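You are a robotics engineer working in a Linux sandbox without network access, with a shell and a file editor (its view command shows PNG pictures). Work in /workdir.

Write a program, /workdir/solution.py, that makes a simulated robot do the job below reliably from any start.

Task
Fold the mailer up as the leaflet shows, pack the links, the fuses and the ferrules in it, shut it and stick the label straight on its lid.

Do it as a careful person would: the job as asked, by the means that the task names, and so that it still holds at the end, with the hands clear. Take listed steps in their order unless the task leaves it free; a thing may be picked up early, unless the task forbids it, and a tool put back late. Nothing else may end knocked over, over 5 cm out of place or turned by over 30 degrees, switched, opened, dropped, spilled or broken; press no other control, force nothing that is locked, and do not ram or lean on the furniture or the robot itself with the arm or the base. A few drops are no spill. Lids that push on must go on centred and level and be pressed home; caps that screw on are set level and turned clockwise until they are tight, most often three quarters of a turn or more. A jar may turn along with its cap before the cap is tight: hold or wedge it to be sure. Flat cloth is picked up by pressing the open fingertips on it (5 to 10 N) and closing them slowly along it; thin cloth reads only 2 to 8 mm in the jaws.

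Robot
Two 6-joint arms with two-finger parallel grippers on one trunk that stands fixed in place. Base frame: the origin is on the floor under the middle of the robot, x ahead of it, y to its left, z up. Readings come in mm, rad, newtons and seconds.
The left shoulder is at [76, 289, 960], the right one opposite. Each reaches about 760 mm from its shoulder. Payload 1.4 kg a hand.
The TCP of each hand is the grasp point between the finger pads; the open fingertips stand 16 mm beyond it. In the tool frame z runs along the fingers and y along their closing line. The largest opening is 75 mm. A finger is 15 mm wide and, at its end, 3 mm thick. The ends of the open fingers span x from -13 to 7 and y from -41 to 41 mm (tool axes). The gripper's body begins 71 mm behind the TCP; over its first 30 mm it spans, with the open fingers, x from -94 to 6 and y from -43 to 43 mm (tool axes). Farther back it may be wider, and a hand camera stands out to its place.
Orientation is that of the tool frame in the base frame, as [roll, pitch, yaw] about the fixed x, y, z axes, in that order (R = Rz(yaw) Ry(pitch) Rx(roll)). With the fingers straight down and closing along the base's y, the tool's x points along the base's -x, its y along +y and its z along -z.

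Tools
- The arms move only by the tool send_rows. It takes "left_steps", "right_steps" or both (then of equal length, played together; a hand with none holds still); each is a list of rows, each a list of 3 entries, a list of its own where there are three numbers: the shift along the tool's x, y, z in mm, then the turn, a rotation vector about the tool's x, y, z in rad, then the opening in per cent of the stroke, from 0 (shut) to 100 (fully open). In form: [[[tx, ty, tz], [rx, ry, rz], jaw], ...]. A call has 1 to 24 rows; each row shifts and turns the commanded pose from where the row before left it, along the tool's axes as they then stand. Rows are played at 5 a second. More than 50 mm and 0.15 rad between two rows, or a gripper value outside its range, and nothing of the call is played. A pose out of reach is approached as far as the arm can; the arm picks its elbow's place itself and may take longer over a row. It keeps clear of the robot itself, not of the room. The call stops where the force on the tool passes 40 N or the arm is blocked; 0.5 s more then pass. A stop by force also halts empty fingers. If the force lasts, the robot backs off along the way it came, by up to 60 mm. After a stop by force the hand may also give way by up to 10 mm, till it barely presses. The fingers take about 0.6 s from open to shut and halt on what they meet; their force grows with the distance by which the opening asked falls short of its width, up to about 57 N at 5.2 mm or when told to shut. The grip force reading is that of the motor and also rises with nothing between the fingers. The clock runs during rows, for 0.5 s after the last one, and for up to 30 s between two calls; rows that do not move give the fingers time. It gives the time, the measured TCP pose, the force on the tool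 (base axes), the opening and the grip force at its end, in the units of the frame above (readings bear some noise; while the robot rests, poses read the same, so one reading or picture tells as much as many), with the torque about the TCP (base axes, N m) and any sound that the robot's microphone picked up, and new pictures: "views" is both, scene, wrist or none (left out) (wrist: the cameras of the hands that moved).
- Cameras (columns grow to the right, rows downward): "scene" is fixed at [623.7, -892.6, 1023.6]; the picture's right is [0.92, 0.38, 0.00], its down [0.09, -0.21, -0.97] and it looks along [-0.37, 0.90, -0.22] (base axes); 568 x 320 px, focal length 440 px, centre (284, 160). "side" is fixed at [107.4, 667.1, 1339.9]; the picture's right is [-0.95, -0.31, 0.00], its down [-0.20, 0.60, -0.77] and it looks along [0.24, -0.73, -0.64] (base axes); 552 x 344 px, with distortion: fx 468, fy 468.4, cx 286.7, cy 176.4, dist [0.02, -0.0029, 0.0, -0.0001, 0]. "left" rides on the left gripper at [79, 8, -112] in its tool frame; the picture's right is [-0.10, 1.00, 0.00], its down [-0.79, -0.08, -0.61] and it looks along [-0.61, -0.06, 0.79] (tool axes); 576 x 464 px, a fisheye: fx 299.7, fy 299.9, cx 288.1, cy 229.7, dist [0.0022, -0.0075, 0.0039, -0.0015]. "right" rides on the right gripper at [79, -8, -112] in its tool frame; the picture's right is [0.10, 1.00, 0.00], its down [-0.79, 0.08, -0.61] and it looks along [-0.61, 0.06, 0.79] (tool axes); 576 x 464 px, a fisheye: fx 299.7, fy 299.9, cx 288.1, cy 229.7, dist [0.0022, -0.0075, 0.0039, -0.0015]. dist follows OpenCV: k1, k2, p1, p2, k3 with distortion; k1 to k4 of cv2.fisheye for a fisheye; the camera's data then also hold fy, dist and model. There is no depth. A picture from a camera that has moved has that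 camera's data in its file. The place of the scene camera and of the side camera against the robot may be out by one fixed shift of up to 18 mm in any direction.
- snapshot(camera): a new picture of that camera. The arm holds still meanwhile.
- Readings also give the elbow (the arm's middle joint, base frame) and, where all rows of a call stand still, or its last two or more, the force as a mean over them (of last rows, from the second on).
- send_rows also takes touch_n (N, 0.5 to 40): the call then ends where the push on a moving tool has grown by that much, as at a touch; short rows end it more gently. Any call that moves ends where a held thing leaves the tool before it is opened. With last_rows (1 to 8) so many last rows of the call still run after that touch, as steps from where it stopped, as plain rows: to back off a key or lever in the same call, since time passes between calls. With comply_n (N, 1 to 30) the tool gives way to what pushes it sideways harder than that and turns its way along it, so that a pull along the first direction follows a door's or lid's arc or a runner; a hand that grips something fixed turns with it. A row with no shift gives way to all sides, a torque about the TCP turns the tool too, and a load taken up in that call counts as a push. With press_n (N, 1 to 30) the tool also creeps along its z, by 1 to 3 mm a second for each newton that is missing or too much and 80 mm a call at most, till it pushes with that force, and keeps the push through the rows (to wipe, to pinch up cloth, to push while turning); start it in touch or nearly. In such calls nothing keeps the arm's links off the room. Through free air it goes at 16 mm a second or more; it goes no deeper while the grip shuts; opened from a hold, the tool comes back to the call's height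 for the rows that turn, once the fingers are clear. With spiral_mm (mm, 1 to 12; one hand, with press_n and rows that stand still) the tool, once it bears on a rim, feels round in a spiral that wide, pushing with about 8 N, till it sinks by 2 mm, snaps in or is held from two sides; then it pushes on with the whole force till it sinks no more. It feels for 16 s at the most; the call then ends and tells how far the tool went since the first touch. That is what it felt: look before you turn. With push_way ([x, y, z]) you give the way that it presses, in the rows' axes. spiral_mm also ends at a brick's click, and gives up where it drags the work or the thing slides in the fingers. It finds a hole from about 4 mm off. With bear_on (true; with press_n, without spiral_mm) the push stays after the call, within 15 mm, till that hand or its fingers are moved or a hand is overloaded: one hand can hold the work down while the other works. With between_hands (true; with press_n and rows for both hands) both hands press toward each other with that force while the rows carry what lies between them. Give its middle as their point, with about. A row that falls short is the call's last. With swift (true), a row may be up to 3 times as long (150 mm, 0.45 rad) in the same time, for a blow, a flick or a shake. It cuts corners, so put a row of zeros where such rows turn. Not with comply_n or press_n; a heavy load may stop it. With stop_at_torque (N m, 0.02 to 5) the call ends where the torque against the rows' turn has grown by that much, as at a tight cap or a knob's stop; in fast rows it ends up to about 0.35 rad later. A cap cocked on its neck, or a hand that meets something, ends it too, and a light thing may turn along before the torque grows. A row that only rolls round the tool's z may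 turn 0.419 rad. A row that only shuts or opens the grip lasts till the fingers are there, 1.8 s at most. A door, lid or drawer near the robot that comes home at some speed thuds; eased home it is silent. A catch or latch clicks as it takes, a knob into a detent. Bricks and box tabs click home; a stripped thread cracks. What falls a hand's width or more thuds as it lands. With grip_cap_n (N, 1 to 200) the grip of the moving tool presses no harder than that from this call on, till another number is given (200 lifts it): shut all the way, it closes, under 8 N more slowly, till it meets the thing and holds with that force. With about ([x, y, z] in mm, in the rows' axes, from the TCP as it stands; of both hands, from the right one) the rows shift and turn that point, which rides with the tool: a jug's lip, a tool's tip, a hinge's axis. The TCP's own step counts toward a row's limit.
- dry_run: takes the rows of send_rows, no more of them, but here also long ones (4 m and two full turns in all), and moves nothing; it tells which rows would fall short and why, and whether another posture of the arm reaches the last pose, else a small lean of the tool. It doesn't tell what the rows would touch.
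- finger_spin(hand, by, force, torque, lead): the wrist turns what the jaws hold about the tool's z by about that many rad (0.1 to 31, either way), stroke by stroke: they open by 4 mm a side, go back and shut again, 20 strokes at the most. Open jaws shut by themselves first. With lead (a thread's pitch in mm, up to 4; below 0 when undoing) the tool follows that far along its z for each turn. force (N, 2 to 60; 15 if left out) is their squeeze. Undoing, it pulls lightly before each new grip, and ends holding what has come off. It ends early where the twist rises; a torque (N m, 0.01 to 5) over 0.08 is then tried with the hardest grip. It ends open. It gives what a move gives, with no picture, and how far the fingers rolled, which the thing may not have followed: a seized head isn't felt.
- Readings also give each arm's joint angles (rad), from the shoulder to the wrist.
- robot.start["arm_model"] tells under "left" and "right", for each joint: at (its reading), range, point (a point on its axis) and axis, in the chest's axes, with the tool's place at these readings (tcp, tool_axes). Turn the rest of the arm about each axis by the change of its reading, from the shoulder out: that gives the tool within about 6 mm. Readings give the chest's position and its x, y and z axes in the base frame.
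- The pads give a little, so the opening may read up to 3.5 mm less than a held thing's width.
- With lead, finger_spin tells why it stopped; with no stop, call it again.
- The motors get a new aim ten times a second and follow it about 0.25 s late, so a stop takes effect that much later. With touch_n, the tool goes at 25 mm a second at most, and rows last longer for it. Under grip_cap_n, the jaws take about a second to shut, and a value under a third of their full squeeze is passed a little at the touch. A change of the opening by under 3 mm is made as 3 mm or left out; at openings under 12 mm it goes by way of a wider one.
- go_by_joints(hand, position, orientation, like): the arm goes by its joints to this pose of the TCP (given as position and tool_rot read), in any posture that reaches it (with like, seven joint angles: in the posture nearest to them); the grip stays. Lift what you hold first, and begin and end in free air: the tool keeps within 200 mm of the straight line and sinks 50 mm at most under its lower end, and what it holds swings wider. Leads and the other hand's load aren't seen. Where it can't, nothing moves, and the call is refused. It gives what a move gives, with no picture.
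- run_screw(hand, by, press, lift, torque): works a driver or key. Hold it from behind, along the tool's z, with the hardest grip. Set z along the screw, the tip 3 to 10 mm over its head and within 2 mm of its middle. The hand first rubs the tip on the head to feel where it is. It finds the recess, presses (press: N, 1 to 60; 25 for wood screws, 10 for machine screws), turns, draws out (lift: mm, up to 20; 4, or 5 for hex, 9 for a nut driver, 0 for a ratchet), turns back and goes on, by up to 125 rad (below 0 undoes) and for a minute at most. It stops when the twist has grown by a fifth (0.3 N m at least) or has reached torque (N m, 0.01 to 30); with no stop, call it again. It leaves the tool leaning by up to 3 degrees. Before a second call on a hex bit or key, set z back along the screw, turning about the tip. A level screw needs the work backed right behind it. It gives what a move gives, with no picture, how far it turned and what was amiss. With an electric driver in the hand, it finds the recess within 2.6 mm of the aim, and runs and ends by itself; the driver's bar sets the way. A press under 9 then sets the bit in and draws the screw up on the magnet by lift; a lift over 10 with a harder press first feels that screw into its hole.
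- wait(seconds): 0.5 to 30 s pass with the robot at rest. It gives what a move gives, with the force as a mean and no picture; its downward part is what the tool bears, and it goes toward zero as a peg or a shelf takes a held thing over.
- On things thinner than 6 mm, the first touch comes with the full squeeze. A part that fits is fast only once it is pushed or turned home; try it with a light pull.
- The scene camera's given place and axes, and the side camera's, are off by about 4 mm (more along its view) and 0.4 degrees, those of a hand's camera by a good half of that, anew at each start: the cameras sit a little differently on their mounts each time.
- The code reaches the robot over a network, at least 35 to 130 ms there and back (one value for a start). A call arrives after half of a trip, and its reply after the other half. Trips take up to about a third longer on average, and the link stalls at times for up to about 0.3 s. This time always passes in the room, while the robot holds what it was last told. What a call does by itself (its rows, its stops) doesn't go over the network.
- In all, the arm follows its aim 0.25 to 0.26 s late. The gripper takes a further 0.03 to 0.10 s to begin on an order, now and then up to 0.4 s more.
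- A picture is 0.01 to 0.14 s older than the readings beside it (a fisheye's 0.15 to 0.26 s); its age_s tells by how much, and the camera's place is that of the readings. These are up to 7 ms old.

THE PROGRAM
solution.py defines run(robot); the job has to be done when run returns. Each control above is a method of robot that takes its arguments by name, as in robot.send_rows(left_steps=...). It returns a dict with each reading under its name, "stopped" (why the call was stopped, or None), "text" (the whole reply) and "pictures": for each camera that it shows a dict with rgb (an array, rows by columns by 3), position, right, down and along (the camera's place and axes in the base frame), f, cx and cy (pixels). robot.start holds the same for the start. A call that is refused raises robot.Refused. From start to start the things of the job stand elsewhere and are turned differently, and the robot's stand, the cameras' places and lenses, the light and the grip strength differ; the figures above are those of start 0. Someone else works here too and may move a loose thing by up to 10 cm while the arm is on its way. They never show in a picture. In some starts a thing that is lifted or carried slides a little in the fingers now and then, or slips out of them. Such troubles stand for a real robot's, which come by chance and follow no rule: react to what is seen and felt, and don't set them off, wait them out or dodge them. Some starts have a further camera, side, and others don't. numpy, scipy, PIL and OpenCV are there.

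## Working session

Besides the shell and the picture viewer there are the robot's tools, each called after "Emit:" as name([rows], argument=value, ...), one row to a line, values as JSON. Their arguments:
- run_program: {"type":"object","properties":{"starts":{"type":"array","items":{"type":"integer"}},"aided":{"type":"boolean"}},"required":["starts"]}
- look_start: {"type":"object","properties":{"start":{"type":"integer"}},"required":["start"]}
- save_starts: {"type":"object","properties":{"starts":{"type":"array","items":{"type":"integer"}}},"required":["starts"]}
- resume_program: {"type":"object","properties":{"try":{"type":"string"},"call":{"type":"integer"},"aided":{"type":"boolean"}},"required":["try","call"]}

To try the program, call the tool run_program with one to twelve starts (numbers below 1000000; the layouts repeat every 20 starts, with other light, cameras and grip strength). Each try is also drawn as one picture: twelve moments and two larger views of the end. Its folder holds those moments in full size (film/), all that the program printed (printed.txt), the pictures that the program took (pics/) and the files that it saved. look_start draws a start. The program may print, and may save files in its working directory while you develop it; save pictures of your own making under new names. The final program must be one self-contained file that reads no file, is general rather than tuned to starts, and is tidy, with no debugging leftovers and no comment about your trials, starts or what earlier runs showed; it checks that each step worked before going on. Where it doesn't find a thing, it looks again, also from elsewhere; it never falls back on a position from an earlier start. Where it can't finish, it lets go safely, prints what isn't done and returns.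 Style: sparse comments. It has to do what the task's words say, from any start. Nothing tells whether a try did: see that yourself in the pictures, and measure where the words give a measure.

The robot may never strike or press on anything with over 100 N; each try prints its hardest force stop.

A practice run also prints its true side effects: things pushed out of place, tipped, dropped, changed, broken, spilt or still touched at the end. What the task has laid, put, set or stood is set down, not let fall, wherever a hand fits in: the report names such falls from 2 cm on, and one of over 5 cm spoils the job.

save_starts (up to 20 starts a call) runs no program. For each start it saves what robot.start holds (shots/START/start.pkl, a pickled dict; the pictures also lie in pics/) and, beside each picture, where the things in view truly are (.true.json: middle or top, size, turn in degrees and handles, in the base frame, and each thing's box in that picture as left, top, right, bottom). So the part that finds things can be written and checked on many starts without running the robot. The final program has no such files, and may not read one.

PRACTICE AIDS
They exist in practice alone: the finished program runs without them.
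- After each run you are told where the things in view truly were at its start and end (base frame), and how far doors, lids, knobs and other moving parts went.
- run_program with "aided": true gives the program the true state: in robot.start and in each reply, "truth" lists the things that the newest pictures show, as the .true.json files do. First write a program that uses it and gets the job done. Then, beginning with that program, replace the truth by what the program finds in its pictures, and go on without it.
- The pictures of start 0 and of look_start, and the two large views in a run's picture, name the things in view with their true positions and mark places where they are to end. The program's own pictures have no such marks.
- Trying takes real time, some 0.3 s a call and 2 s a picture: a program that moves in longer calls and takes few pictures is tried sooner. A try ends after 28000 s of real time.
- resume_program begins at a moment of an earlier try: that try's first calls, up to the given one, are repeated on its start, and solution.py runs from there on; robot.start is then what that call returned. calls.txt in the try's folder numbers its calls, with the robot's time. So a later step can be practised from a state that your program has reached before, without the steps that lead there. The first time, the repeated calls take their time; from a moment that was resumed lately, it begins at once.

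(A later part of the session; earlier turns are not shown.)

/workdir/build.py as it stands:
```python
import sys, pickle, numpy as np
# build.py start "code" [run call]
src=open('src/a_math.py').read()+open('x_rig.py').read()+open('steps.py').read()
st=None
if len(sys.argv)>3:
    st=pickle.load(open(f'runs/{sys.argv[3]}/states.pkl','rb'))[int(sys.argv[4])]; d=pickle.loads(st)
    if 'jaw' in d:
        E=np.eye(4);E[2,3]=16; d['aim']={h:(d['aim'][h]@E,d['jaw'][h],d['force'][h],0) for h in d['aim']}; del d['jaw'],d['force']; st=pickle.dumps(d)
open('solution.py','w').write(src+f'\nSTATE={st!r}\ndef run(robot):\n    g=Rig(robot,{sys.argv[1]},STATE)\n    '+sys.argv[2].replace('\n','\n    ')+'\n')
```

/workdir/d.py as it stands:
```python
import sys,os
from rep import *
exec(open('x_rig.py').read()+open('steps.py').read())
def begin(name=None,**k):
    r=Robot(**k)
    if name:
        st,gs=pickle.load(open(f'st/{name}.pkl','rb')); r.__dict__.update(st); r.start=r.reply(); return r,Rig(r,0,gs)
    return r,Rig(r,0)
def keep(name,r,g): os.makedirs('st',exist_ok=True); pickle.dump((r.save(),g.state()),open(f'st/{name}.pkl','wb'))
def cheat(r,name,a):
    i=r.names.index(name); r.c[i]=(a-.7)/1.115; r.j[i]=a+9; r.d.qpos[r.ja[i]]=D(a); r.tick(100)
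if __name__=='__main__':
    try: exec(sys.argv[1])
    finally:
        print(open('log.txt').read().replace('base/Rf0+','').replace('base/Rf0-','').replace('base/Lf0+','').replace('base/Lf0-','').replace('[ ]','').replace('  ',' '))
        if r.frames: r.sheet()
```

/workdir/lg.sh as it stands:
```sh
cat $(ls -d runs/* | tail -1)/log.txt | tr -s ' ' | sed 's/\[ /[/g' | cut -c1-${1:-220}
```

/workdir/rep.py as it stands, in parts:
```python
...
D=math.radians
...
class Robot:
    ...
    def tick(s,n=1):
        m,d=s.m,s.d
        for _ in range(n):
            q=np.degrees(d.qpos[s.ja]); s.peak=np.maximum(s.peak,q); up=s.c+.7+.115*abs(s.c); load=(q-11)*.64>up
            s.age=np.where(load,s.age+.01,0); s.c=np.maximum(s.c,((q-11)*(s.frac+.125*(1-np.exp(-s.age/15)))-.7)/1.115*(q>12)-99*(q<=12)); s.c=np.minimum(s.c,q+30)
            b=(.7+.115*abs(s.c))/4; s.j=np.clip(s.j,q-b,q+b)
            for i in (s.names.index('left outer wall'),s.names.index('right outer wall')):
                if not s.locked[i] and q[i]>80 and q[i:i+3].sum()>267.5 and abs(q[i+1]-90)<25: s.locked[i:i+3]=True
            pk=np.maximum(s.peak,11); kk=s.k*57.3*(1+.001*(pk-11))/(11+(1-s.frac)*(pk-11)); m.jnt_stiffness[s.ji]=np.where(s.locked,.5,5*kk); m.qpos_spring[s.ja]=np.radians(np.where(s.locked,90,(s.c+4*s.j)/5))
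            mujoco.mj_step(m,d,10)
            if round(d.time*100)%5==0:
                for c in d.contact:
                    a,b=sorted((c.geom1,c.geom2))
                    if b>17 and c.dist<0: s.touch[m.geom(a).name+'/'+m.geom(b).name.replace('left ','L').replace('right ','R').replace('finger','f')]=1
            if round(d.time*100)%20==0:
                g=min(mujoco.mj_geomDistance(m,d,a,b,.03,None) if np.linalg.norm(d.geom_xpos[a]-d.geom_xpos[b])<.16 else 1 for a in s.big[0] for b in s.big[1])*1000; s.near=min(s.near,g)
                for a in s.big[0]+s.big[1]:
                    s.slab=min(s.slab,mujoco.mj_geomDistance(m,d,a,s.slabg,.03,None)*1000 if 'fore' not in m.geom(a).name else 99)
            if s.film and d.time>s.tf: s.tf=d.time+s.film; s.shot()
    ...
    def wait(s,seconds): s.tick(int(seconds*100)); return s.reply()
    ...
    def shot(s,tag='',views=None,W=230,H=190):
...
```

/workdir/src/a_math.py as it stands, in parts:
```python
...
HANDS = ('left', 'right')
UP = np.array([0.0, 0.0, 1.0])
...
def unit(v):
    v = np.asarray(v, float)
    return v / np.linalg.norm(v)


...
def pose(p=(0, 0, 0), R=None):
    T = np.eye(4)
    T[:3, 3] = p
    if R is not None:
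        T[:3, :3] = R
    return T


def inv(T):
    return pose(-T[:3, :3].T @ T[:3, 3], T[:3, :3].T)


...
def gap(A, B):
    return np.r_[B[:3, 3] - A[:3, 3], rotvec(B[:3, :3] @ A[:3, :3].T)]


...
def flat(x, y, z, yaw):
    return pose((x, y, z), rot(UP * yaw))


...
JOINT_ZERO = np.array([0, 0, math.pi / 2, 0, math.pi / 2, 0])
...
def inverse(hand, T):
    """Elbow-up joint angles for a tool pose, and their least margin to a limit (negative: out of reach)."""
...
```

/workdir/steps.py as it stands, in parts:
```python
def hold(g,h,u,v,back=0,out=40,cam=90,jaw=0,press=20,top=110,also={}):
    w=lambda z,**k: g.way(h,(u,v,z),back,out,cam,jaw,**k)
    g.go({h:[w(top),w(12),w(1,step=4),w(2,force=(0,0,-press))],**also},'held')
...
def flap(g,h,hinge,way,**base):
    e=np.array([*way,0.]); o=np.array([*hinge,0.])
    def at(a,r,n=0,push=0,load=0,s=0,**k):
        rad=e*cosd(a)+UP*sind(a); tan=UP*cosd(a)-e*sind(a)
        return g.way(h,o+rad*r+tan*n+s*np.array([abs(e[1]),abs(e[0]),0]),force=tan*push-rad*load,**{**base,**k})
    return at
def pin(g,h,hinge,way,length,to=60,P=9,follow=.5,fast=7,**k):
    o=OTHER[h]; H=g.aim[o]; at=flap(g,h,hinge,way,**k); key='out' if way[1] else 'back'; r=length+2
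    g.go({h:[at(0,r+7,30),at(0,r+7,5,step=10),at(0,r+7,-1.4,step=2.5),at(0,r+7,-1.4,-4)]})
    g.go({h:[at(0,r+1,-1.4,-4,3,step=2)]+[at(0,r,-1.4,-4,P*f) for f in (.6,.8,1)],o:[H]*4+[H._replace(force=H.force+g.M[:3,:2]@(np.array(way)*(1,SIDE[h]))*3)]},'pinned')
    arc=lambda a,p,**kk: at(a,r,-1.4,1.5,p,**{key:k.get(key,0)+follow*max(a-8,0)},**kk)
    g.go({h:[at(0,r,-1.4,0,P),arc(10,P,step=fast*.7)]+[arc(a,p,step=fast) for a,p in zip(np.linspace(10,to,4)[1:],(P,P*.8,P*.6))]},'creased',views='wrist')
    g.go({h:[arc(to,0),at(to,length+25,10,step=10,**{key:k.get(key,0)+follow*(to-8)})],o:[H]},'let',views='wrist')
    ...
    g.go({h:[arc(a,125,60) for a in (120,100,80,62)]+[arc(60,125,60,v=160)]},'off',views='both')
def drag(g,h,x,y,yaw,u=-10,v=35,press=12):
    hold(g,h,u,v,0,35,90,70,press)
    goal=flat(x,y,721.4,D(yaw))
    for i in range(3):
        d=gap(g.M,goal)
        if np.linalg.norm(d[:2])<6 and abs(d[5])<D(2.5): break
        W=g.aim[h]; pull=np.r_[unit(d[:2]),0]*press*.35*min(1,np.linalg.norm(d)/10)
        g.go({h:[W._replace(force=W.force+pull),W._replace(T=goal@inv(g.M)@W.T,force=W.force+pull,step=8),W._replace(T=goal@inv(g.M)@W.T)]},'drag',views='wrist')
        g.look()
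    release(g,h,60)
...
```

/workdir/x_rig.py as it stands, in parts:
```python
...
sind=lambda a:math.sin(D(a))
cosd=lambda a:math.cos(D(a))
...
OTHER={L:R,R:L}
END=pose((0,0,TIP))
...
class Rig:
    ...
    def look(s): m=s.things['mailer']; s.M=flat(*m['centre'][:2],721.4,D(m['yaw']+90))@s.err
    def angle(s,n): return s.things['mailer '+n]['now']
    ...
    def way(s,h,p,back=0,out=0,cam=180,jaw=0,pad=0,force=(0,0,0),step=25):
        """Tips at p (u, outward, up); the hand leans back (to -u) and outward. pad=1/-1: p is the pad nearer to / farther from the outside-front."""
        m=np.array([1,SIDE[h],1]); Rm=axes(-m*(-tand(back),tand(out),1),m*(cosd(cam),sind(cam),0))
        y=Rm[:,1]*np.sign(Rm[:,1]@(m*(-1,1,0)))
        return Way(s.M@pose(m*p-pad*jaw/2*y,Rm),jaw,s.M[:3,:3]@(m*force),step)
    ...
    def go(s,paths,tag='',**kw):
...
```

```bash
cd /workdir && cat >> d.py <<'E'
E
python3 - <<'E'
s=open('/workdir/d.py').read()
s=s.replace("if __name__","""def place(r,g,x,y,yaw=0,**ang):
    d=r.d; d.qpos[:3]=np.array([x,y,721.4])/1000; d.qpos[3:7]=[cosd(yaw/2),0,0,sind(yaw/2)]; d.qvel[:]=0; g.M=flat(x,y,721.4,D(yaw))
    for n,a in ang.items():
        for i,m in enumerate(r.names):
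            if n.replace('_',' ') in m and not(n=='lid' and m!='lid'): r.c[i]=(a-.7)/1.115*(a>0); r.j[i]=a; d.qpos[r.ja[i]]=D(a); r.peak[i]=max(a/.6+11,0)*(a>0)
def clear(r,ways,lim=30,draw=None):
    "least distances: arms, slab, card vs non-tip parts, table; joint margin"
    m,d=r.m,r.d; mg=9
    for h,w in ways.items():
        q,k=inverse(h,w.T@inv(END)); mg=min(mg,k); a=m.joint(h+'0').qposadr[0]; d.qpos[a:a+8]=np.r_[q-JOINT_ZERO,w.jaw/2000,w.jaw/2000]
    mujoco.mj_kinematics(m,d); G={h:[i for i in range(m.ngeom) if m.geom(i).name.startswith(h+' ') and m.geom(i).name.split()[1][:4] in('fore','moto','palm','neck','came','fing','stal')] for h in ways}
    nm=lambda i:m.geom(i).name.replace('left ','L').replace('right ','R').replace('finger','f').replace(' wall','')
    def least(A,B):
        k,a,b=min((mujoco.mj_geomDistance(m,d,a,b,.06,None)*1000,a,b) for a in A for b in B); return f'{nm(a)}/{nm(b)} {k:.0f}; ' if k<lim else ''
    t=least(*G.values()) if len(G)>1 else ''
    for h in G:
        B=[i for i in G[h] if 'finger0' not in m.geom(i).name]; t+=least([i for i in G[h] if 'fore' not in m.geom(i).name],[r.slabg])+least(B,range(1,18))+least([i for i in B if 'finger1' not in m.geom(i).name],[0])
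    if draw: r.shot(draw)
    return t+(f'JOINT {mg:.2f}' if mg<.12 else '')
if __name__""")
open('/workdir/d.py','w').write(s)
E
python3 d.py "
r,g=begin(); place(r,g,372,10,back_wall=82,left_lid_wing=27)
for vp,vh,uh,back,out,cam,jaw in [(8,8,0,0,42,90,0),(45,10,0,15,42,90,60),(45,30,0,15,42,90,60),(60,10,0,15,42,90,60),(60,10,5,10,50,90,60),(60,10,10,20,35,90,50),(60,-10,10,20,35,150,0),(60,0,20,10,50,150,0),(60,-30,20,10,50,150,0),(60,-30,25,10,45,180,0),(60,-50,25,10,45,180,0),(40,-30,25,10,45,180,0)]:
    print(vp,vh,uh,back,out,cam,jaw,clear(r,{L:g.way(L,(-131,vp,0),1,0,90),R:g.way(R,(uh,vh,0),back,out,cam,jaw)},40))
"
```

```text
8 8 0 0 42 90 0 Lmotor/Rforearm 20; Lpalm/slab 25; Lf1+/front 29; Rmotor/tuck flap -14; Rcamera/table 28; 
45 10 0 15 42 90 60 Lf3+/Rpalm 0; Lf4-/slab 0; Lf1+/front 29; Rf3+/front 0; Rf2+/table 22; 
45 30 0 15 42 90 60 Lpalm/Rf4+ 6; Lf4-/slab 0; Lf1+/front 29; Rf1+/base 0; Rf2+/table 22; 
60 10 0 15 42 90 60 Lpalm/Rf4+ 6; Lpalm/slab 25; Lf1+/front 29; Rf3+/front 0; Rf2+/table 22; 
60 10 5 10 50 90 60 Lf4+/Rf2+ 0; Lpalm/slab 25; Lf1+/front 29; Rf2+/base 0; Rcamera/table 7; 
60 10 10 20 35 90 50 Lmotor/Rneck -6; Lpalm/slab 25; Lf1+/front 29; Rf1+/base 8; Rf2+/table 24; 
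60 -10 10 20 35 150 0 Lmotor/Rforearm 29; Lpalm/slab 25; Lf1+/front 29; Rpalm/lid -20; Rf2-/table 32; 
60 0 20 10 50 150 0 Lpalm/slab 25; Lf1+/front 29; Rpalm/lid -40; Rf2-/table 21; 
60 -30 20 10 50 150 0 Lpalm/slab 25; Lf1+/front 29; Rpalm/lid -46; Rf2-/table 21; 
60 -30 25 10 45 180 0 Lpalm/Rcamera 14; Lpalm/slab 25; Lf1+/front 29; Rpalm/lid -41; Rf2-/table 25; 
60 -50 25 10 45 180 0 Lpalm/Rcamera 3; Lpalm/slab 25; Lf1+/front 29; Rpalm/lid -41; Rf2-/table 25; 
40 -30 25 10 45 180 0 Lpalm/Rcamera 3; Lpalm/slab 0; Lf1+/front 29; Rpalm/lid -41; Rf2-/table 25; 
```

```bash
cd /workdir && sed -i 's/k,a,b=min((mujoco.mj_geomDistance(m,d,a,b,.06,None)\*1000,a,b)/k,a,b=min((mujoco.mj_geomDistance(m,d,a,b,.06,None)*1000 or 99,a,b)/' d.py && sed -i 's/mujoco.mj_geomDistance(m,d,a,b,.03,None) if np/(mujoco.mj_geomDistance(m,d,a,b,.03,None) or 1) if np/; s/s.slab=min(s.slab,mujoco.mj_geomDistance(m,d,a,s.slabg,.03,None)\*1000 if/s.slab=min(s.slab,(mujoco.mj_geomDistance(m,d,a,s.slabg,.03,None)*1000 or 99) if/' rep.py && python3 d.py "
r,g=begin()
for y in (-50,40):
  place(r,g,372,y,back_wall=82,left_lid_wing=27)
  for vp,vh,uh,back,out,cam,jaw in [(-50,135,0,0,35,90,70),(-50,135,0,0,42,90,70),(-40,145,0,0,42,90,70),(-30,145,0,0,42,90,70),(-30,145,0,5,42,90,70),(-10,145,0,0,42,90,70)]:
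    print(y,vp,vh,uh,back,out,cam,jaw,clear(r,{L:g.way(L,(-131,vp,0),1,0,90),R:g.way(R,(uh,vh,0),back,out,cam,jaw)},40))
" | sed 's/Lpalm.slab 25; Lf1+.front 29;//'
```

```text
-50 -50 135 0 0 35 90 70 Lpalm/Rf3+ 32;  Rf3-/Rlid wing 6; Rf2+/table 39; 
-50 -50 135 0 0 42 90 70 Lpalm/Rf3+ 32;  Rf3-/Rlid wing 7; Rcamera/table 28; 
-50 -40 145 0 0 42 90 70 Lpalm/Rf3+ 32;  Rf3-/Rlid wing 7; Rcamera/table 28; 
-50 -30 145 0 0 42 90 70 Lpalm/Rf3+ 33;  Rf3-/Rlid wing 7; Rcamera/table 28; 
-50 -30 145 0 5 42 90 70 Lpalm/Rf3+ 23;  Rf1+/Rinner 13; Rcamera/table 28; 
-50 -10 145 0 0 42 90 70 Lmotor/Rf4+ 37;  Rf3-/Rlid wing 7; Rcamera/table 28; 
40 -50 135 0 0 35 90 70 Lpalm/Rf3+ 32;  Rf3-/Rlid wing 6; Rf2+/table 39; 
40 -50 135 0 0 42 90 70 Lpalm/Rf3+ 32;  Rf3-/Rlid wing 7; Rcamera/table 28; 
40 -40 145 0 0 42 90 70 Lpalm/Rf3+ 32;  Rf3-/Rlid wing 7; Rcamera/table 28; 
40 -30 145 0 0 42 90 70 Lpalm/Rf3+ 33;  Rf3-/Rlid wing 7; Rcamera/table 28; 
40 -30 145 0 5 42 90 70 Lpalm/Rf3+ 23;  Rf1+/Rinner 13; Rcamera/table 28; 
40 -10 145 0 0 42 90 70 Lmotor/Rf4+ 33;  Rf3-/Rlid wing 7; Rcamera/table 28; 
```

```bash
cd /workdir && python3 - <<'E'
s=open('steps.py').read()
i=s.index('def drag')
s=s[:i]+'''def side_hold(g,h,press=28,top=60,**k): hold(g,h,-2,140,0,40,90,60,press,top,**k)
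def drag(g,h,x,y,yaw):
    goal=flat(x,y,721.4,D(yaw)); press=12
    for i in range(3):
        d=gap(g.M,goal)
        if np.linalg.norm(d[:2])<6 and abs(d[5])<D(2.5): break
        W=g.aim[h]._replace(force=-UP*press); pull=np.r_[unit(d[:2]),0]*press*.35*min(1,np.linalg.norm(d)/10)
        g.go({h:[W._replace(force=W.force+pull),W._replace(T=goal@inv(g.M)@W.T,force=W.force+pull,step=8),W._replace(T=goal@inv(g.M)@W.T)]},'drag',views='wrist')
        g.look()
def front_wall(g,h=L):
    o=OTHER[h]; k=dict(back=1,cam=90)
    g.go({h:[g.way(h,(-120,150,130),**k),g.way(h,(-131,-45,100),**k)],o:[g.aim[o]._replace(force=-UP*28)]})
    pin(g,h,(-51.5,-45),(-1,0),71,follow=.35,**k)
def front_wall2(g,h=L):
    o=OTHER[h]; at=flap(g,h,(-51.5,-40),(-1,0),cam=90,step=10,back=8)
    g.go({h:[at(0,78,75,back=3),at(0,76,12,back=3)]},'out',views='wrist')
    g.go({h:[at(14,68,0,1,2),at(30,62,0,2,2)]+[at(a,56,-4,f,out=min(a/3,25),back=8) for a,f in ((48,2.5),(66,2.5),(90,2.7),(115,2.8),(139,3.2))]},'140',views='wrist')
    g.wait(20)
    g.go({h:[at(a,56,-4,out=25) for a in (120,100,80,62)]+[at(60,56,-4,out=25)._replace(T=pose((0,0,70))@at(60,56,-4,out=25).T)]},'off',views='wrist')
'''
open('steps.py','w').write(s)
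E
python3 d.py "r,g=begin('back'); r.views=((140,25),); place(r,g,324,10,3,back_wall=80,left_lid_wing=27); release(g,R,40); g.look(); side_hold(g,R,12); drag(g,R,372,10,0); front_wall(g); g.look(); front_wall2(g); keep('front',r,g)" | tail -14
```

```text
23 r e[ 2 -1 1] F[ 0 0 -3] [0 1] 3 back=76 Llid_wing=26 [Rinner/Rf0+ Rinner/Rf0-]
24 held r e[-2 1 2] F[ 0 -1 15] [0 0] 3 back=76 Llid_wing=26 [Router/Rf0- Router/Rf0+]
25 drag r e[-38  5  7] F[-11 -2 26] [0 0] 3 back=76 Llid_wing=26 [Router/Rf0+ Router/Rf0-]
26 drag r e[-71 12 12] F[-13 -1 28] [1 0] 3 back=70 Llid_wing=26 [Router/Rf0- Rlid_wing/Rf3- Rlid_wing/Rf4-]
27 drag r e[-98 21 15] F[-15  1 28] [ 3 -1] 4 back=61 Llid_wing=26 [Rlid_wing/Rf3- Rlid_wing/Rf4- Router/Rf0-]
29 l e[-1 0 -1] F[-2 6 0] r e[-92 21 14] F[-11  1 42] [0 0] 4 back=64 Llid_wing=26 [Rlid_wing/Rf3- Rlid_wing/Rf4- Router/Rf0-][Router/Rf0-] SLAB15
30 l e[0 0 0] F[1 0 7] [ 0 -1] 4 back=64 Llid_wing=26 [Router/Rf0- table/Lf0-] SLAB-18
31 pinned l e[3 1 0] F[-11  4  6] r e[-88 20 14] F[-7 0 42] [2 0] 4 back=64 Llid_wing=26 [table/Lf0- Router/Rf0- front/Lf0+] SLAB-17
32 creased l e[ -6 20 -10] F[-2 -3 -1] [27 5] -3 17 back=64 front=3 Llid_wing=26 [front/Lf0+ Router/Rf0- table/Lf0- Rlid_wing/Rf3- Rlid_wing/Rf4-] SLAB-8
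33 let l e[2 0 2] F[ 1 0 -2] r e[-78 20 13] F[-6 -1 40] [24 5] -3 1 back=62 Llid_wing=26 [front/Lf0+ Router/Rf0- Rlid_wing/Rf3-] SLAB-7
34 out l e[-1 1 -1] F[-1 -1 2] [-1 -1] -2 2 back=61 Llid_wing=26 [Rlid_wing/Rf3- Router/Rf0- Router/Rf0+ table/Rf0-] SLAB-3
35 140 l e[11 3 -2] F[-4 3 2] [ 0 -1] -1 1 back=61 Llid_wing=26 [table/Rf0- Rlid_wing/Rf3-] SLAB-2
37 off l e[ 1 -1 1] F[ 1 0 -3] [1 0] -2 1 back=61 Llid_wing=26 [table/Rf0- Rlid_wing/Rf3- Router/Rf0-]
```

```bash
cd /workdir && python3 - <<'E'
s=open('steps.py').read()
i=s.index('def drag'); j=s.index('def front_wall(')
s=s[:i]+'''def drag(g,x,y,yaw,u=20,v=180,out=15,press=7):
    goal=flat(x,y,721.4,D(yaw)); w=lambda h,z,**k: g.way(h,(u,v,z),0,out,180,**k)
    g.go({h:[w(h,90)] for h in HANDS}); g.go({h:[w(h,12),w(h,1,step=4),w(h,1.4,force=(0,0,-press))] for h in HANDS},'down')
    for i in range(3):
        d=gap(g.M,goal)
        if np.linalg.norm(d[:2])<6 and abs(d[5])<D(2): break
        P={}
        for h in HANDS:
            W=g.aim[h]; T=goal@inv(g.M)@W.T; m=T[:3,3]-W.T[:3,3]; F=W.force+m/max(np.linalg.norm(m),8)*press*.5
            P[h]=(W,T,F,np.linalg.norm(m))
        n=max(p[3] for p in P.values())/9
        g.go({h:[W._replace(force=F),W._replace(T=T,force=F,step=m/n),W._replace(T=T)] for h,(W,T,F,m) in P.items()},'drag',views='wrist')
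        g.look()
    g.go({h:[g.aim[h]._replace(force=np.zeros(3)),w(h,60)] for h in HANDS})
'''+s[j:]
s=s.replace("**k)],o:[g.aim[o]._replace(force=-UP*28)]})","**k)]}); side_hold(g,o)")
open('steps.py','w').write(s)
E
python3 d.py "r,g=begin('back'); r.views=((140,25),); place(r,g,324,10,3,back_wall=80,left_lid_wing=27); release(g,R,40); g.look(); drag(g,372,10,0); g.look(); front_wall(g); g.look(); front_wall2(g); keep('front',r,g)" | tail -14
```

```text
26 drag l e[-13  4  0] F[-6 1 10] r e[-10 -4  0] F[-6 -1 11] [21 -2] 1 back=76 Llid_wing=26 [Linner/Lf0+ Rinner/Rf0-]
27 drag l e[-12  5  0] F[-7 1 10] r e[-13 -5  0] F[-7 -1 11] [15 0] 0 back=76 Llid_wing=26 [Linner/Lf0+ Rinner/Rf0-]
28 drag l e[-10  5 -2] F[-7 1 9] r e[-13 -6  0] F[-7 -1 10] [5 0] 1 back=76 Llid_wing=26 [Linner/Lf0+ Rinner/Rf0- table/Lf0+]
29 l e[0 0 1] F[ 5 0 -1] r e[ 1 -1 1] F[ 4 1 -1] [0 0] 1 back=76 Llid_wing=26 [table/Lf0+ Rinner/Rf0-]
30 l e[-1 0 -1] F[-3 6 0] [0 0] 1 back=76 Llid_wing=26 
32 held r e[-1 0 2] F[ 0 0 30] [0 0] 1 back=76 Llid_wing=26 [Router/Rf0- Router/Rf0+][Router/Rf0+ Router/Rf0-]
33 l e[-1 0 0] F[ 0 -1 7] [0 0] 1 back=76 Llid_wing=26 [Router/Rf0+ Router/Rf0- table/Lf0-]
34 pinned l e[1 0 0] F[-12  5  6] r e[-1 0 2] F[ 3 0 30] [1 0] 0 back=76 Llid_wing=26 [table/Lf0- Router/Rf0+ Router/Rf0- front/Lf0+]
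35 creased l e[13 0 -4] F[ 3 -6 -1] [6 0] -1 back=76 front=15 Llid_wing=26 [table/Lf0- front/Lf0+ Router/Rf0+ Router/Rf0-] ARMS23
36 let l e[2 0 2] F[ 1 0 -2] r e[0 0 2] F[ 0 0 30] [6 0] -1 back=76 front=15 Llid_wing=26 [Router/Rf0+ Router/Rf0-] ARMS25
37 out l e[-1 1 -1] F[ 0 -1 2] [0 0] -1 back=76 front=15 Llid_wing=26 [Router/Rf0+ Router/Rf0-]
38 140 l e[-1 -5 4] F[-7 4 6] [2 0] -2 back=76 front=134 Llid_wing=26 [Router/Rf0+ Router/Rf0- front/Lf0+] ARMS24
40 off l e[ 1 -1 2] F[ 1 0 -2] [5 0] -3 back=76 front=77 Llid_wing=26 [front/Lf0+ Router/Rf0+ Router/Rf0-]
```

```bash
cd /workdir && python3 build.py 16 "release(g,R,40); g.look(); drag(g,372,10,0); g.look(); front_wall(g); g.look(); front_wall2(g)" 031_start16 25
```

```text
(no output)
```

Emit:
resume_program(try="031_start16", call=25, aided=true)

```text
start 16: the program ran to its end; ended at 167 s after 17 calls; force stops 0; side effects: mb box right side is still touched; picture: runs/032_start16/film.png
truly, at the start (base frame, mm): mailer middle [324.0, 10.0, 721.0], turned -87.0 degrees; links middle [565.0, -179.0, 737.0], turned -4.0 degrees; mailer inside top [328.0, 10.0, 723.0], turned -87.0 degrees; fuses middle [560.0, -257.0, 737.0], turned -4.0 degrees; ferrules middle [554.0, -334.0, 737.0], turned -4.0 degrees; label middle [441.0, 424.0, 795.0], turned -91.0 degrees; mailer left outer wall middle [318.0, 129.0, 721.0], turned to -0.0 degrees (shut 90.0, open 0.0); mailer left wall top middle [316.0, 168.0, 721.0], turned to -0.0 degrees (shut 90.0, open 0.0); mailer left back ear middle [404.0, 117.0, 721.0], turned to 0.0 degrees (shut 90.0, open 0.0); mailer left front ear middle [233.0, 109.0, 721.0], turned to -0.0 degrees (shut 90.0, open 0.0); mailer left inner wall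 middle [314.0, 206.0, 721.0], turned to -0.0 degrees (shut 90.0, open 0.0); mailer back wall middle [411.0, 15.0, 721.0], turned to -0.0 degrees (shut 90.0, open 0.0); mailer front wall middle [237.0, 6.0, 721.0], turned to 0.0 degrees (shut 90.0, open 0.0); mailer left lid wing middle [491.0, 117.0, 721.0], turned to 0.0 degrees (shut 90.0, open 0.0); mailer lid middle [496.0, 19.0, 721.0], turned to -0.0 degrees (shut 90.0, open 0.0); mailer right outer wall middle [330.0, -109.0, 721.0], turned to -0.0 degrees (shut 90.0, open 0.0)
truly, at the end (base frame, mm): mailer middle [373.0, 10.0, 722.0], turned -91.0 degrees; links middle [565.0, -179.0, 737.0], turned -4.0 degrees; mailer inside top [377.0, 9.0, 723.0], turned -91.0 degrees; fuses middle [560.0, -257.0, 737.0], turned -4.0 degrees; ferrules middle [554.0, -334.0, 737.0], turned -4.0 degrees; label middle [441.0, 424.0, 795.0], turned -91.0 degrees; mailer right wall top middle [370.0, -148.0, 721.0], turned to 0.6 degrees (shut 90.0, open 0.0); mailer right outer wall middle [371.0, -109.0, 721.0], turned to -0.0 degrees (shut 90.0, open 0.0); mailer right inner wall middle [369.0, -186.0, 722.0], turned to 0.1 degrees (shut 90.0, open 0.0); mailer right back ear middle [431.0, -94.0, 754.0], turned to -1.1 degrees (shut 90.0, open 0.0); mailer right front ear middle [286.0, -92.0, 725.0], turned to 0.7 degrees (shut 90.0, open 0.0); mailer front wall middle [286.0, 11.0, 725.0], turned to 4.9 degrees (shut 90.0, open 0.0); mailer right lid wing middle [450.0, -90.0, 838.0], turned to 0.1 degrees (shut 90.0, open 0.0); mailer lid middle [452.0, 8.0, 839.0], turned to 0.8 degrees (shut 90.0, open 0.0); mailer back wall middle [433.0, 8.0, 756.0], turned to 76.3 degrees (shut 90.0, open 0.0); mailer left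 front ear middle [290.0, 114.0, 724.0], turned to 0.0 degrees (shut 90.0, open 0.0)
truly, parts that move: mailer left outer wall turns from 90 (shut) to 0 (open) degrees: -0 at the start, -0 to -0 on the way, 0 at the end; mailer left wall top turns from 90 (shut) to 0 (open) degrees: -0 at the start, -0.1 to -0 on the way, -0.1 at the end; mailer left back ear turns from 90 (shut) to 0 (open) degrees: 0 at the start, -3.9 to 0 on the way, -1.1 at the end; mailer left front ear turns from 90 (shut) to 0 (open) degrees: -0 at the start, -0 to -0 on the way, 0 at the end; mailer left inner wall turns from 90 (shut) to 0 (open) degrees: -0 at the start, -0 to 0.1 on the way, 0.1 at the end; mailer back wall turns from 90 (shut) to 0 (open) degrees: -0 at the start, -0 to 137.4 on the way, 76.3 at the end; mailer front wall turns from 90 (shut) to 0 (open) degrees: 0 at the start, 0 to 4.9 on the way, 4.9 at the end; mailer left lid wing turns from 90 (shut) to 0 (open) degrees: 0 at the start, 0 to 64.8 on the way, 27.4 at the end
```

```bash
cd /workdir && ./lg.sh 200
```

```text
26 r e[-1 1 0] F[0 0 -2] [0 0] 3 Llid_wing=27 
27 l e[1 0 1] F[3 0 -2] r e[-1 -2 -1] F[-3 -1 -1] [0 0] 3 Llid_wing=27 
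28 down l e[-2 3 -2] F[0 0 8] r e[-2 -3 -1] F[-1 0 9] [0 0] 3 
29 drag l e[2 3 -3] F[0 0 7] r e[-6 -3 0] F[0 -1 9] [40 -4] -1 Llid_wing=27 
30 drag l e[-2 2 -3] F[-2 2 8] r e[-8 -4 0] F[0 -1 9] [3 0] 0 Llid_wing=27 
31 l e[-3 0 0] F[1 0 -2] r e[-1 -1 -1] F[3 0 -1] [0 0] 0 Llid_wing=27 
32 l e[-1 0 1] F[-3 5 1] [0 0] 0 back=76 
34 held r e[-11 -4 -3] F[0 0 29] [0 0] 0 back=76 
35 l e[-3 2 -1] F[-1 3 6] [0 0] 0 back=76 
36 pinned l e[1 4 0] F[-9 -1 3] r e[-12 -4 -4] F[2 1 27] [1 0] 0 back=76 
37 creased l e[13 1 -5] F[2 -3 -2] [5 1] -1 back=76 front=5 
38 let l e[1 2 1] F[0 0 -2] r e[-10 -4 -3] F[-1 0 26] [5 1] -1 back=76 front=5 
39 out l e[-1 0 0] F[0 -3 1] [0 0] -1 back=76 front=5 
40 140 l e[10 4 -2] F[-2 4 1] [0 0] -1 back=76 front=5 
42 off l e[-1 1 -1] F[0 1 -1] [0 0] -1 back=76 front=5 
```

```bash
cd /workdir; python3 - <<'E'
s=open('steps.py').read()
i=s.index('def front_wall(')
s=s[:i]+'''def edge_lift(g,h,hinge,way,length,a0,angles,lean,F,P=6,deep=15,**k):
    "the finger's face takes the raised edge and carries it round; lean(a) in degrees, away from the hinge"
    o=OTHER[h]; at=flap(g,h,hinge,way,**k); key='out' if way[1] else 'back'; d=min(length*sind(a0),deep); half=2+.156*d
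    def on(a,push=F,load=None,away=0,**kk):
        l=lean(a); w=a+l; psi=w-9
        r,n=(length-d*sind(w)+half*cosd(w),-1.4-d*cosd(w)-half*sind(w)) if psi<90 else (length-d,-4)
        return at(a,r+away,n,push,P*np.clip(1-psi/60,0,1) if load is None else load,**{key:l},**kk)
    W=on(a0,0,0,10); low=d<deep
    g.go({h:[W._replace(T=pose((0,0,30+d))@W.T),W._replace(T=pose((0,0,5))@W.T,step=10),W._replace(step=2.5)]})
    g.go({h:[on(a0,-2*low,0,10),on(a0,-2*low,2,1,step=2.5),on(a0,-2*low)]+[on(a,step=7) for a in [a0+1]+angles]},'up',views='wrist')
    return on
def front_wall(g,h=L):
    o=OTHER[h]; k=dict(back=1,cam=90)
    g.go({h:[g.way(h,(-120,150,130),**k),g.way(h,(-131,-45,100),**k)]}); side_hold(g,o)
    pin(g,h,(-51.5,-45),(-1,0),71,to=45,P=11,follow=.35,**k)
def front_wall2(g,h=L):
    a0=g.angle('front wall')
    edge_lift(g,h,(-51.5,-45),(-1,0),71,a0,[a for a in (20,35,50,70,90) if a>a0+8],lambda a:np.interp(a,(10,50),(2,12)),2.5,cam=90)
    at=flap(g,h,(-51.5,-40),(-1,0),cam=90,step=10,back=8,out=20)
    g.go({h:[at(a,57,-4,f) for a,f in ((100,2.7),(118,2.8),(140,3.4))]},'140',views='wrist')
    g.wait(25)
    g.go({h:[at(a,57,-4) for a in (120,100,80,62)]+[at(60,57,-4)._replace(T=pose((0,0,70))@at(60,57,-4).T)]},'off',views='wrist')
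'''
open('steps.py','w').write(s)
E
python3 d.py "r,g=begin('back'); r.views=((140,25),); place(r,g,372,10,0,back_wall=80,left_lid_wing=27,front_wall=5); release(g,R,40); g.look(); g.go({L:[g.way(L,(-120,150,130),1,0,90),g.way(L,(-131,-45,100),1,0,90)]}); side_hold(g,R); front_wall2(g); keep('front',r,g)" | tail -5
```

```text
27 l e[0 0 0] F[1 0 2] [0 0] 0 back=76 front=4 Llid_wing=26 [Router/Rf0+ Router/Rf0-]
29 up l e[-3 1 3] F[-7 6 2] [3 0] -1 back=76 front=85 Llid_wing=26 [Router/Rf0+ Router/Rf0- table/Lf0- front/Lf0+] ARMS12[front/Lf0+ Router/Rf0+ Router/Rf0-] ARMS7
30 140 l e[ 3 -4 7] F[-7 4 7] [3 0] -1 back=76 front=135 Llid_wing=26 [front/Lf0+ Router/Rf0+ Router/Rf0- front/Lf0-] ARMS6
32 off l e[ 1 -1 2] F[ 1 0 -2] [6 0] -2 back=76 front=79 Llid_wing=26 [front/Lf0+ Router/Rf0+ Router/Rf0-] ARMS22
```

```bash
cd /workdir && python3 - <<'E'
s=open('steps.py').read()
s=s.replace("lean,F,P=6,deep=15,**k):","lean,F,P=6,deep=15,more=lambda a:{},**k):").replace("**{key:l},**kk)","**{key:l},**more(a),**kk)")
s=s.replace("edge_lift(g,h,(-51.5,-45),","edge_lift(g,h,(-51.5,-32),").replace("(2,12)),2.5,cam=90)","(2,12)),2.5,cam=90,more=lambda a:dict(out=np.interp(a,(15,50),(0,22))))").replace("flap(g,h,(-51.5,-40),(-1,0),cam=90,step=10,back=8,out=20)","flap(g,h,(-51.5,-25),(-1,0),cam=90,step=10,back=8,out=25)")
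open('steps.py','w').write(s)
E
python3 d.py "r,g=begin('back'); r.views=((140,25),); place(r,g,372,10,0,back_wall=80,left_lid_wing=27,front_wall=5); release(g,R,40); g.look(); g.go({L:[g.way(L,(-120,150,130),1,0,90),g.way(L,(-131,-45,100),1,0,90)]}); side_hold(g,R); front_wall2(g); keep('front',r,g)" | tail -4;  python3 build.py 16 "g.look(); front_wall2(g)" 032_start16 38
```

```text
29 up l e[-1 -1 2] F[-7 4 3] [4 0] -1 back=76 front=85 Llid_wing=26 [Router/Rf0+ Router/Rf0- table/Lf0- front/Lf0+][front/Lf0+ Router/Rf0+ Router/Rf0-]
30 140 l e[ 3 -8 7] F[-7 3 7] [4 0] -1 back=76 front=134 Llid_wing=26 [front/Lf0+ Router/Rf0+ Router/Rf0-]
32 off l e[ 1 -1 1] F[ 1 0 -2] [7 0] -2 back=76 front=78 Llid_wing=26 [front/Lf0+ Router/Rf0+ Router/Rf0-]
```

Emit:
resume_program(try="032_start16", call=38, aided=true)

```text
start 16: the program ran to its end; ended at 176 s after 6 calls; force stops 0; side effects: mb box right side is still touched; picture: runs/033_start16/film.png
truly, at the start (base frame, mm): mailer middle [324.0, 10.0, 721.0], turned -87.0 degrees; links middle [565.0, -179.0, 737.0], turned -4.0 degrees; mailer inside top [328.0, 10.0, 723.0], turned -87.0 degrees; fuses middle [560.0, -257.0, 737.0], turned -4.0 degrees; ferrules middle [554.0, -334.0, 737.0], turned -4.0 degrees; label middle [441.0, 424.0, 795.0], turned -91.0 degrees; mailer left outer wall middle [318.0, 129.0, 721.0], turned to -0.0 degrees (shut 90.0, open 0.0); mailer left wall top middle [316.0, 168.0, 721.0], turned to -0.0 degrees (shut 90.0, open 0.0); mailer left back ear middle [404.0, 117.0, 721.0], turned to 0.0 degrees (shut 90.0, open 0.0); mailer left front ear middle [233.0, 109.0, 721.0], turned to -0.0 degrees (shut 90.0, open 0.0); mailer left inner wall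 middle [314.0, 206.0, 721.0], turned to -0.0 degrees (shut 90.0, open 0.0); mailer back wall middle [411.0, 15.0, 721.0], turned to -0.0 degrees (shut 90.0, open 0.0); mailer front wall middle [237.0, 6.0, 721.0], turned to 0.0 degrees (shut 90.0, open 0.0); mailer left lid wing middle [491.0, 117.0, 721.0], turned to 0.0 degrees (shut 90.0, open 0.0); mailer lid middle [496.0, 19.0, 721.0], turned to -0.0 degrees (shut 90.0, open 0.0); mailer right outer wall middle [330.0, -109.0, 721.0], turned to -0.0 degrees (shut 90.0, open 0.0)
truly, at the end (base frame, mm): mailer middle [373.0, 10.0, 722.0], turned -91.0 degrees; links middle [565.0, -179.0, 737.0], turned -4.0 degrees; mailer inside top [377.0, 9.0, 723.0], turned -91.0 degrees; fuses middle [560.0, -257.0, 737.0], turned -4.0 degrees; ferrules middle [554.0, -334.0, 737.0], turned -4.0 degrees; label middle [441.0, 424.0, 795.0], turned -91.0 degrees; mailer right wall top middle [370.0, -148.0, 721.0], turned to 0.6 degrees (shut 90.0, open 0.0); mailer right outer wall middle [371.0, -109.0, 721.0], turned to -0.0 degrees (shut 90.0, open 0.0); mailer right inner wall middle [369.0, -186.0, 722.0], turned to 0.1 degrees (shut 90.0, open 0.0); mailer right front ear middle [314.0, -92.0, 755.0], turned to -1.1 degrees (shut 90.0, open 0.0); mailer right back ear middle [431.0, -94.0, 754.0], turned to -1.1 degrees (shut 90.0, open 0.0); mailer front wall middle [317.0, 11.0, 756.0], turned to 81.8 degrees (shut 90.0, open 0.0); mailer right lid wing middle [450.0, -90.0, 838.0], turned to 0.1 degrees (shut 90.0, open 0.0); mailer left front ear middle [319.0, 113.0, 755.0], turned to -1.1 degrees (shut 90.0, open 0.0); mailer lid middle [453.0, 8.0, 839.0], turned to 0.8 degrees (shut 90.0, open 0.0); mailer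 back wall middle [433.0, 8.0, 756.0], turned to 76.3 degrees (shut 90.0, open 0.0)
truly, parts that move: mailer left outer wall turns from 90 (shut) to 0 (open) degrees: -0 at the start, -0 to 0.1 on the way, 0.1 at the end; mailer left wall top turns from 90 (shut) to 0 (open) degrees: -0 at the start, -0.1 to -0 on the way, -0.1 at the end; mailer left back ear turns from 90 (shut) to 0 (open) degrees: 0 at the start, -1.2 to 0 on the way, -1.2 at the end; mailer left front ear turns from 90 (shut) to 0 (open) degrees: -0 at the start, -3.7 to -0 on the way, -1.1 at the end; mailer left inner wall turns from 90 (shut) to 0 (open) degrees: -0 at the start, -0 to 0.1 on the way, 0.1 at the end; mailer back wall turns from 90 (shut) to 0 (open) degrees: -0 at the start, -0 to 76.4 on the way, 76.3 at the end; mailer front wall turns from 90 (shut) to 0 (open) degrees: 0 at the start, 0 to 137.6 on the way, 81.8 at the end; mailer left lid wing turns from 90 (shut) to 0 (open) degrees: 0 at the start, 0 to 27.4 on the way, 27.4 at the end
```

```bash
cd /workdir && ./lg.sh 200
```

```text
39 l e[-1 2 1] F[-1 0 1] [0 0] -1 back=76 front=5 
41 up l e[-4 1 4] F[-5 3 2] [0 0] -1 back=76 front=86 
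42 140 l e[0 -3 4] F[-6 2 5] [0 0] -1 back=76 front=137 Rfront_ear=-2 
44 off l e[-1 0 2] F[2 -2 -2] [0 0] -1 back=76 front=82 
```

```bash
cd /workdir; cat >> steps.py <<'E'
def ear(g,h,w,secs=12):
    a=g.angle('front wall' if w<0 else 'back wall')+3; e_=np.array([w*cosd(a),0,sind(a)]); m=np.array([-w*sind(a),0,cosd(a)]); V=np.array([0,1.,0])
    def at(e,r=38,s=17,f=0,lift=0,step=9):
        rad=V*cosd(e)+m*sind(e); tan=m*cosd(e)-V*sind(e)
        back=np.interp(e,(20,70,130),(0,24,36)) if w>0 else np.interp(e,(30,110),(0,14)); out=np.interp(e,(60,135),(42,32))
        return g.way(h,np.array([51.5*w,79.9,lift])+e_*s+rad*r-tan*5,back,out,180,force=tan*f,step=step)
    g.go({h:[at(-25,75,lift=70,step=25),at(-25,60,lift=15,step=20),at(-22,42,step=12)]})
    g.go({h:[at(e,f=1.8) for e in (0,25,50,75,100,120)]+[at(140,s=13,f=2.2)]},'ear',views='wrist')
    g.wait(secs)
    g.go({h:[at(e,s=13) for e in (120,100,80,60)]+[at(55,60,lift=15),at(50,80,lift=70,step=25)]},'off',views='wrist')
def ears(g,h):
    ear(g,h,-1); g.look(); ear(g,h,1); g.look()
E
python3 d.py "r,g=begin('front'); r.views=((140,25),); g.look(); ears(g,L); release(g,R,60); side_hold(g,L,20); ears(g,R); keep('ears',r,g)" | tail -18
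```

```text
33 l e[-1 0 -1] F[-4 1 4] [0 0] -2 back=76 front=79 Llid_wing=26 [Router/Rf0+ Router/Rf0- Lfront_ear/Lf0-]
34 ear l e[2 2 3] F[4 3 2] [0 0] -2 back=67 front=76 Lfront_ear=135 Llid_wing=88 lid=3 [Lfront_ear/Lf0- Router/Rf0+ Router/Rf0- Llid_wing/Lpalm]
36 off l e[2 0 2] F[ 0 -1 -2] [-2 -1] -2 back=67 front=76 Lfront_ear=75 Llid_wing=46 [Lfront_ear/Lf0- Llid_wing/Lpalm Router/Rf0+ Router/Rf0-]
37 l e[-2 -1 -2] F[ 5 0 -1] [0 0] -2 back=67 front=76 Lfront_ear=75 Llid_wing=46 [Router/Rf0+ Router/Rf0-]
38 ear l e[4 6 0] F[-5 7 6] [0 0] -2 back=68 front=76 Lback_ear=134 Lfront_ear=75 Llid_wing=85 lid=2 [Router/Rf0+ Router/Rf0- Lback_ear/Lf0- Llid_wing/Lpalm]
40 off l e[2 0 2] F[ 0 -1 -2] [ 4 -1] -3 back=70 front=76 Lback_ear=73 Lfront_ear=75 Llid_wing=46 [Llid_wing/Lpalm Lback_ear/Lf0- Router/Rf0+ Router/Rf0-]
41 r e[1 0 1] F[ 0 0 -2] [0 0] -3 back=70 front=76 Lback_ear=73 Lfront_ear=75 Llid_wing=46 [Router/Rf0+ Router/Rf0-]
43 held l e[-1 0 2] F[ 0 1 22] [0 0] -3 back=70 front=76 Lback_ear=73 Lfront_ear=75 Llid_wing=46 [Louter/Lf0+ Louter/Lf0-][Louter/Lf0+ Louter/Lf0-]
44 r e[-1 -1 -1] F[-4 -2 4] [0 0] -3 back=70 front=76 Lback_ear=73 Lfront_ear=75 Llid_wing=46 [Louter/Lf0+ Louter/Lf0- Rfront_ear/Rf0+] SLAB13
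45 ear r e[ 0 -1 1] F[-3 -5 5] [0 0] -3 back=70 front=75 Lback_ear=73 Lfront_ear=75 Llid_wing=46 Rfront_ear=140 [Rfront_ear/Rf0+ Louter/Lf0+ Louter/Lf0- Llid_wing/Lf3+ Llid_wing/Lf4+]
47 off r e[2 0 2] F[ 0 1 -2] [-2 0] -4 back=70 front=74 Lback_ear=73 Lfront_ear=75 Llid_wing=46 Rfront_ear=78 [Rfront_ear/Rf0+ Louter/Lf0+ Louter/Lf0-]
48 r e[-1 1 -1] F[1 0 2] [0 0] -4 back=70 front=74 Lback_ear=73 Lfront_ear=75 Llid_wing=46 Rfront_ear=78 [Louter/Lf0+ Louter/Lf0-]
49 ear r e[ 5 -3 1] F[-5 -5 5] [-1 0] -4 back=68 front=74 Lback_ear=73 Lfront_ear=75 Llid_wing=45 Rback_ear=140 Rfront_ear=78 [Louter/Lf0+ Louter/Lf0- Rback_ear/Rf0+ Llid_wing/Lf3+ Llid_wing/Lf4+]
51 off r e[2 0 2] F[ 0 1 -2] [2 1] -3 back=70 front=74 Lback_ear=73 Lfront_ear=75 Llid_wing=45 Rback_ear=76 Rfront_ear=78 [Rback_ear/Rf0+ Louter/Lf0+ Louter/Lf0- Llid_wing/Lf3+ Llid_wing/Lf4+]
```

```bash
cd /workdir && cat > scan.py <<'E'
from d import *
def dist(r,ways,skip=(),tips=False):
    m,d=r.m,r.d; mg=9
    for h,w in ways.items():
        q,k=inverse(h,w.T@inv(END)); mg=min(mg,k); a=m.joint(h+'0').qposadr[0]; d.qpos[a:a+8]=np.r_[q-JOINT_ZERO,w.jaw/2000,w.jaw/2000]
    mujoco.mj_kinematics(m,d); G={h:[i for i in range(m.ngeom) if m.geom(i).name.startswith(h+' ') and m.geom(i).name.split()[1][:4] in('fore','moto','palm','neck','came','fing','stal')] for h in ways}
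    nm=lambda i:m.geom(i).name.replace('left ','L').replace('right ','R').replace('finger','f').replace(' wall','')
    least=lambda A,B,o=0:min(((mujoco.mj_geomDistance(m,d,a,b,.05,None)*1000 or 99)-o,nm(a)+'/'+nm(b)) for a in A for b in B)
    o=[(mg*200,'joint')]; C=[i for i in range(1,18) if m.geom(i).name not in skip]
    if len(G)>1: o.append(least(*G.values(),15))
    for h in G:
        B=[i for i in G[h] if tips or 'finger0' not in m.geom(i).name]; o+=[least([i for i in G[h] if 'fore' not in m.geom(i).name],[r.slabg],10),least(B,C),least([i for i in B if 'finger' not in m.geom(i).name],[0])]
    return min(o)
E
python3 - <<'E'
from scan import *
r,g=begin()
for w in (-1,1):
  for e in (-20,0,50,100,140):
    a=84; place(r,g,372,0,back_wall=84,front_wall=84,left_lid_wing=20,**{'left_'+('front' if w<0 else 'back')+'_ear':max(e,0)})
    e_=np.array([w*cosd(a),0,sind(a)]); m=np.array([-w*sind(a),0,cosd(a)]); V=np.array([0,1.,0]); rad=V*cosd(e)+m*sind(e); tan=m*cosd(e)-V*sind(e)
    res=[(dist(r,{L:g.way(L,np.array([51.5*w,79.9,0])+e_*16+rad*39-tan*5,b,o,c)}),b,o,c) for b in (-10,0,10,20,30,40,48) for o in (10,20,30,40,48) for c in (180,150,120,90)]
    print(w,e,[(b,o,c,round(k[0]),k[1]) for k,b,o,c in sorted(res)[::-1][:4]],'| cam180',[(b,o,round(k[0])) for k,b,o,c in sorted(res)[::-1] if c==180][:4])
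E
```

```text
-1 -20 [(20, 48, 90, 17, 'Lf1+/Lfront ear'), (20, 40, 90, 16, 'Lf1+/Lfront ear'), (20, 30, 90, 16, 'Lf1+/Lfront ear'), (20, 20, 90, 15, 'Lf1+/Lfront ear')] | cam180 [(10, 48, 7), (0, 48, 6), (-10, 48, 4), (10, 40, 3)]
-1 0 [(-10, 48, 150, 13, 'Lf1+/Lfront ear'), (10, 48, 150, 12, 'Lf1+/Lfront ear'), (20, 48, 90, 12, 'Lf1-/Lfront ear'), (30, 48, 90, 10, 'Lf1+/Lfront ear')] | cam180 [(10, 48, 10), (0, 48, 10), (-10, 48, 9), (10, 40, 6)]
-1 50 [(30, 48, 180, 18, 'Lf1-/Lfront ear'), (48, 40, 180, 17, 'Lstalk/slab'), (20, 48, 180, 17, 'Lf1-/Lfront ear'), (10, 48, 180, 16, 'Lf1-/Lfront ear')] | cam180 [(30, 48, 18), (48, 40, 17), (20, 48, 17), (10, 48, 16)]
-1 100 [(40, 48, 150, 14, 'Lf1-/Lfront ear'), (40, 48, 180, 13, 'Lf1-/Lfront ear'), (30, 48, 120, 13, 'Lf1+/Lfront ear'), (40, 40, 150, 11, 'Lf1-/Lfront ear')] | cam180 [(40, 48, 13), (48, 48, 11), (40, 40, 9), (48, 40, 7)]
-1 140 [(-10, 48, 90, 11, 'Lf1-/Lfront ear'), (10, 40, 120, 7, 'Lf2-/Lfront ear'), (20, 48, 120, 6, 'Lf1-/Lfront ear'), (0, 48, 90, 6, 'Lf1-/Lfront ear')] | cam180 [(30, 48, 2), (20, 40, -1), (20, 30, -2), (30, 40, -2)]
1 -20 [(-10, 48, 120, 14, 'Lf1-/Lback ear'), (-10, 48, 180, 13, 'Lf1-/Lback ear'), (-10, 48, 150, 12, 'Lf1-/Lback ear'), (-10, 20, 180, 12, 'Lf1-/Lback ear')] | cam180 [(-10, 48, 13), (-10, 20, 12), (-10, 30, 12), (-10, 40, 12)]
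1 0 [(0, 48, 180, 20, 'Lf2-/Lback ear'), (48, 48, 90, 13, 'Lf1+/Lback ear'), (48, 20, 120, 12, 'Lf1+/Lback ear'), (48, 48, 180, 11, 'Lf1-/Lback ear')] | cam180 [(0, 48, 20), (48, 48, 11), (40, 48, 10), (-10, 48, 10)]
1 50 [(40, 48, 180, 19, 'Lf1+/Lback ear'), (-10, 48, 180, 16, 'Lf1-/Lback ear'), (0, 48, 180, 15, 'Lf1-/Lback ear'), (48, 48, 180, 15, 'Lf1-/Lback ear')] | cam180 [(40, 48, 19), (-10, 48, 16), (0, 48, 15), (48, 48, 15)]
1 100 [(48, 48, 180, 15, 'Lpalm/Llid wing'), (40, 48, 120, 14, 'Lf1+/Lback ear'), (30, 48, 90, 13, 'Lf1+/Lback ear'), (48, 30, 180, 13, 'Lf3-/Llid wing')] | cam180 [(48, 48, 15), (48, 30, 13), (40, 48, 12), (48, 40, 9)]
1 140 [(30, 40, 120, 11, 'Lf1+/Lback ear'), (20, 30, 90, 8, 'Lf1+/Lback ear'), (30, 48, 90, 7, 'Lpalm/front'), (40, 30, 150, 7, 'Lf4-/Lfront ear')] | cam180 [(40, 10, 6), (48, 20, 4), (48, 30, 2), (48, 10, 2)]
```

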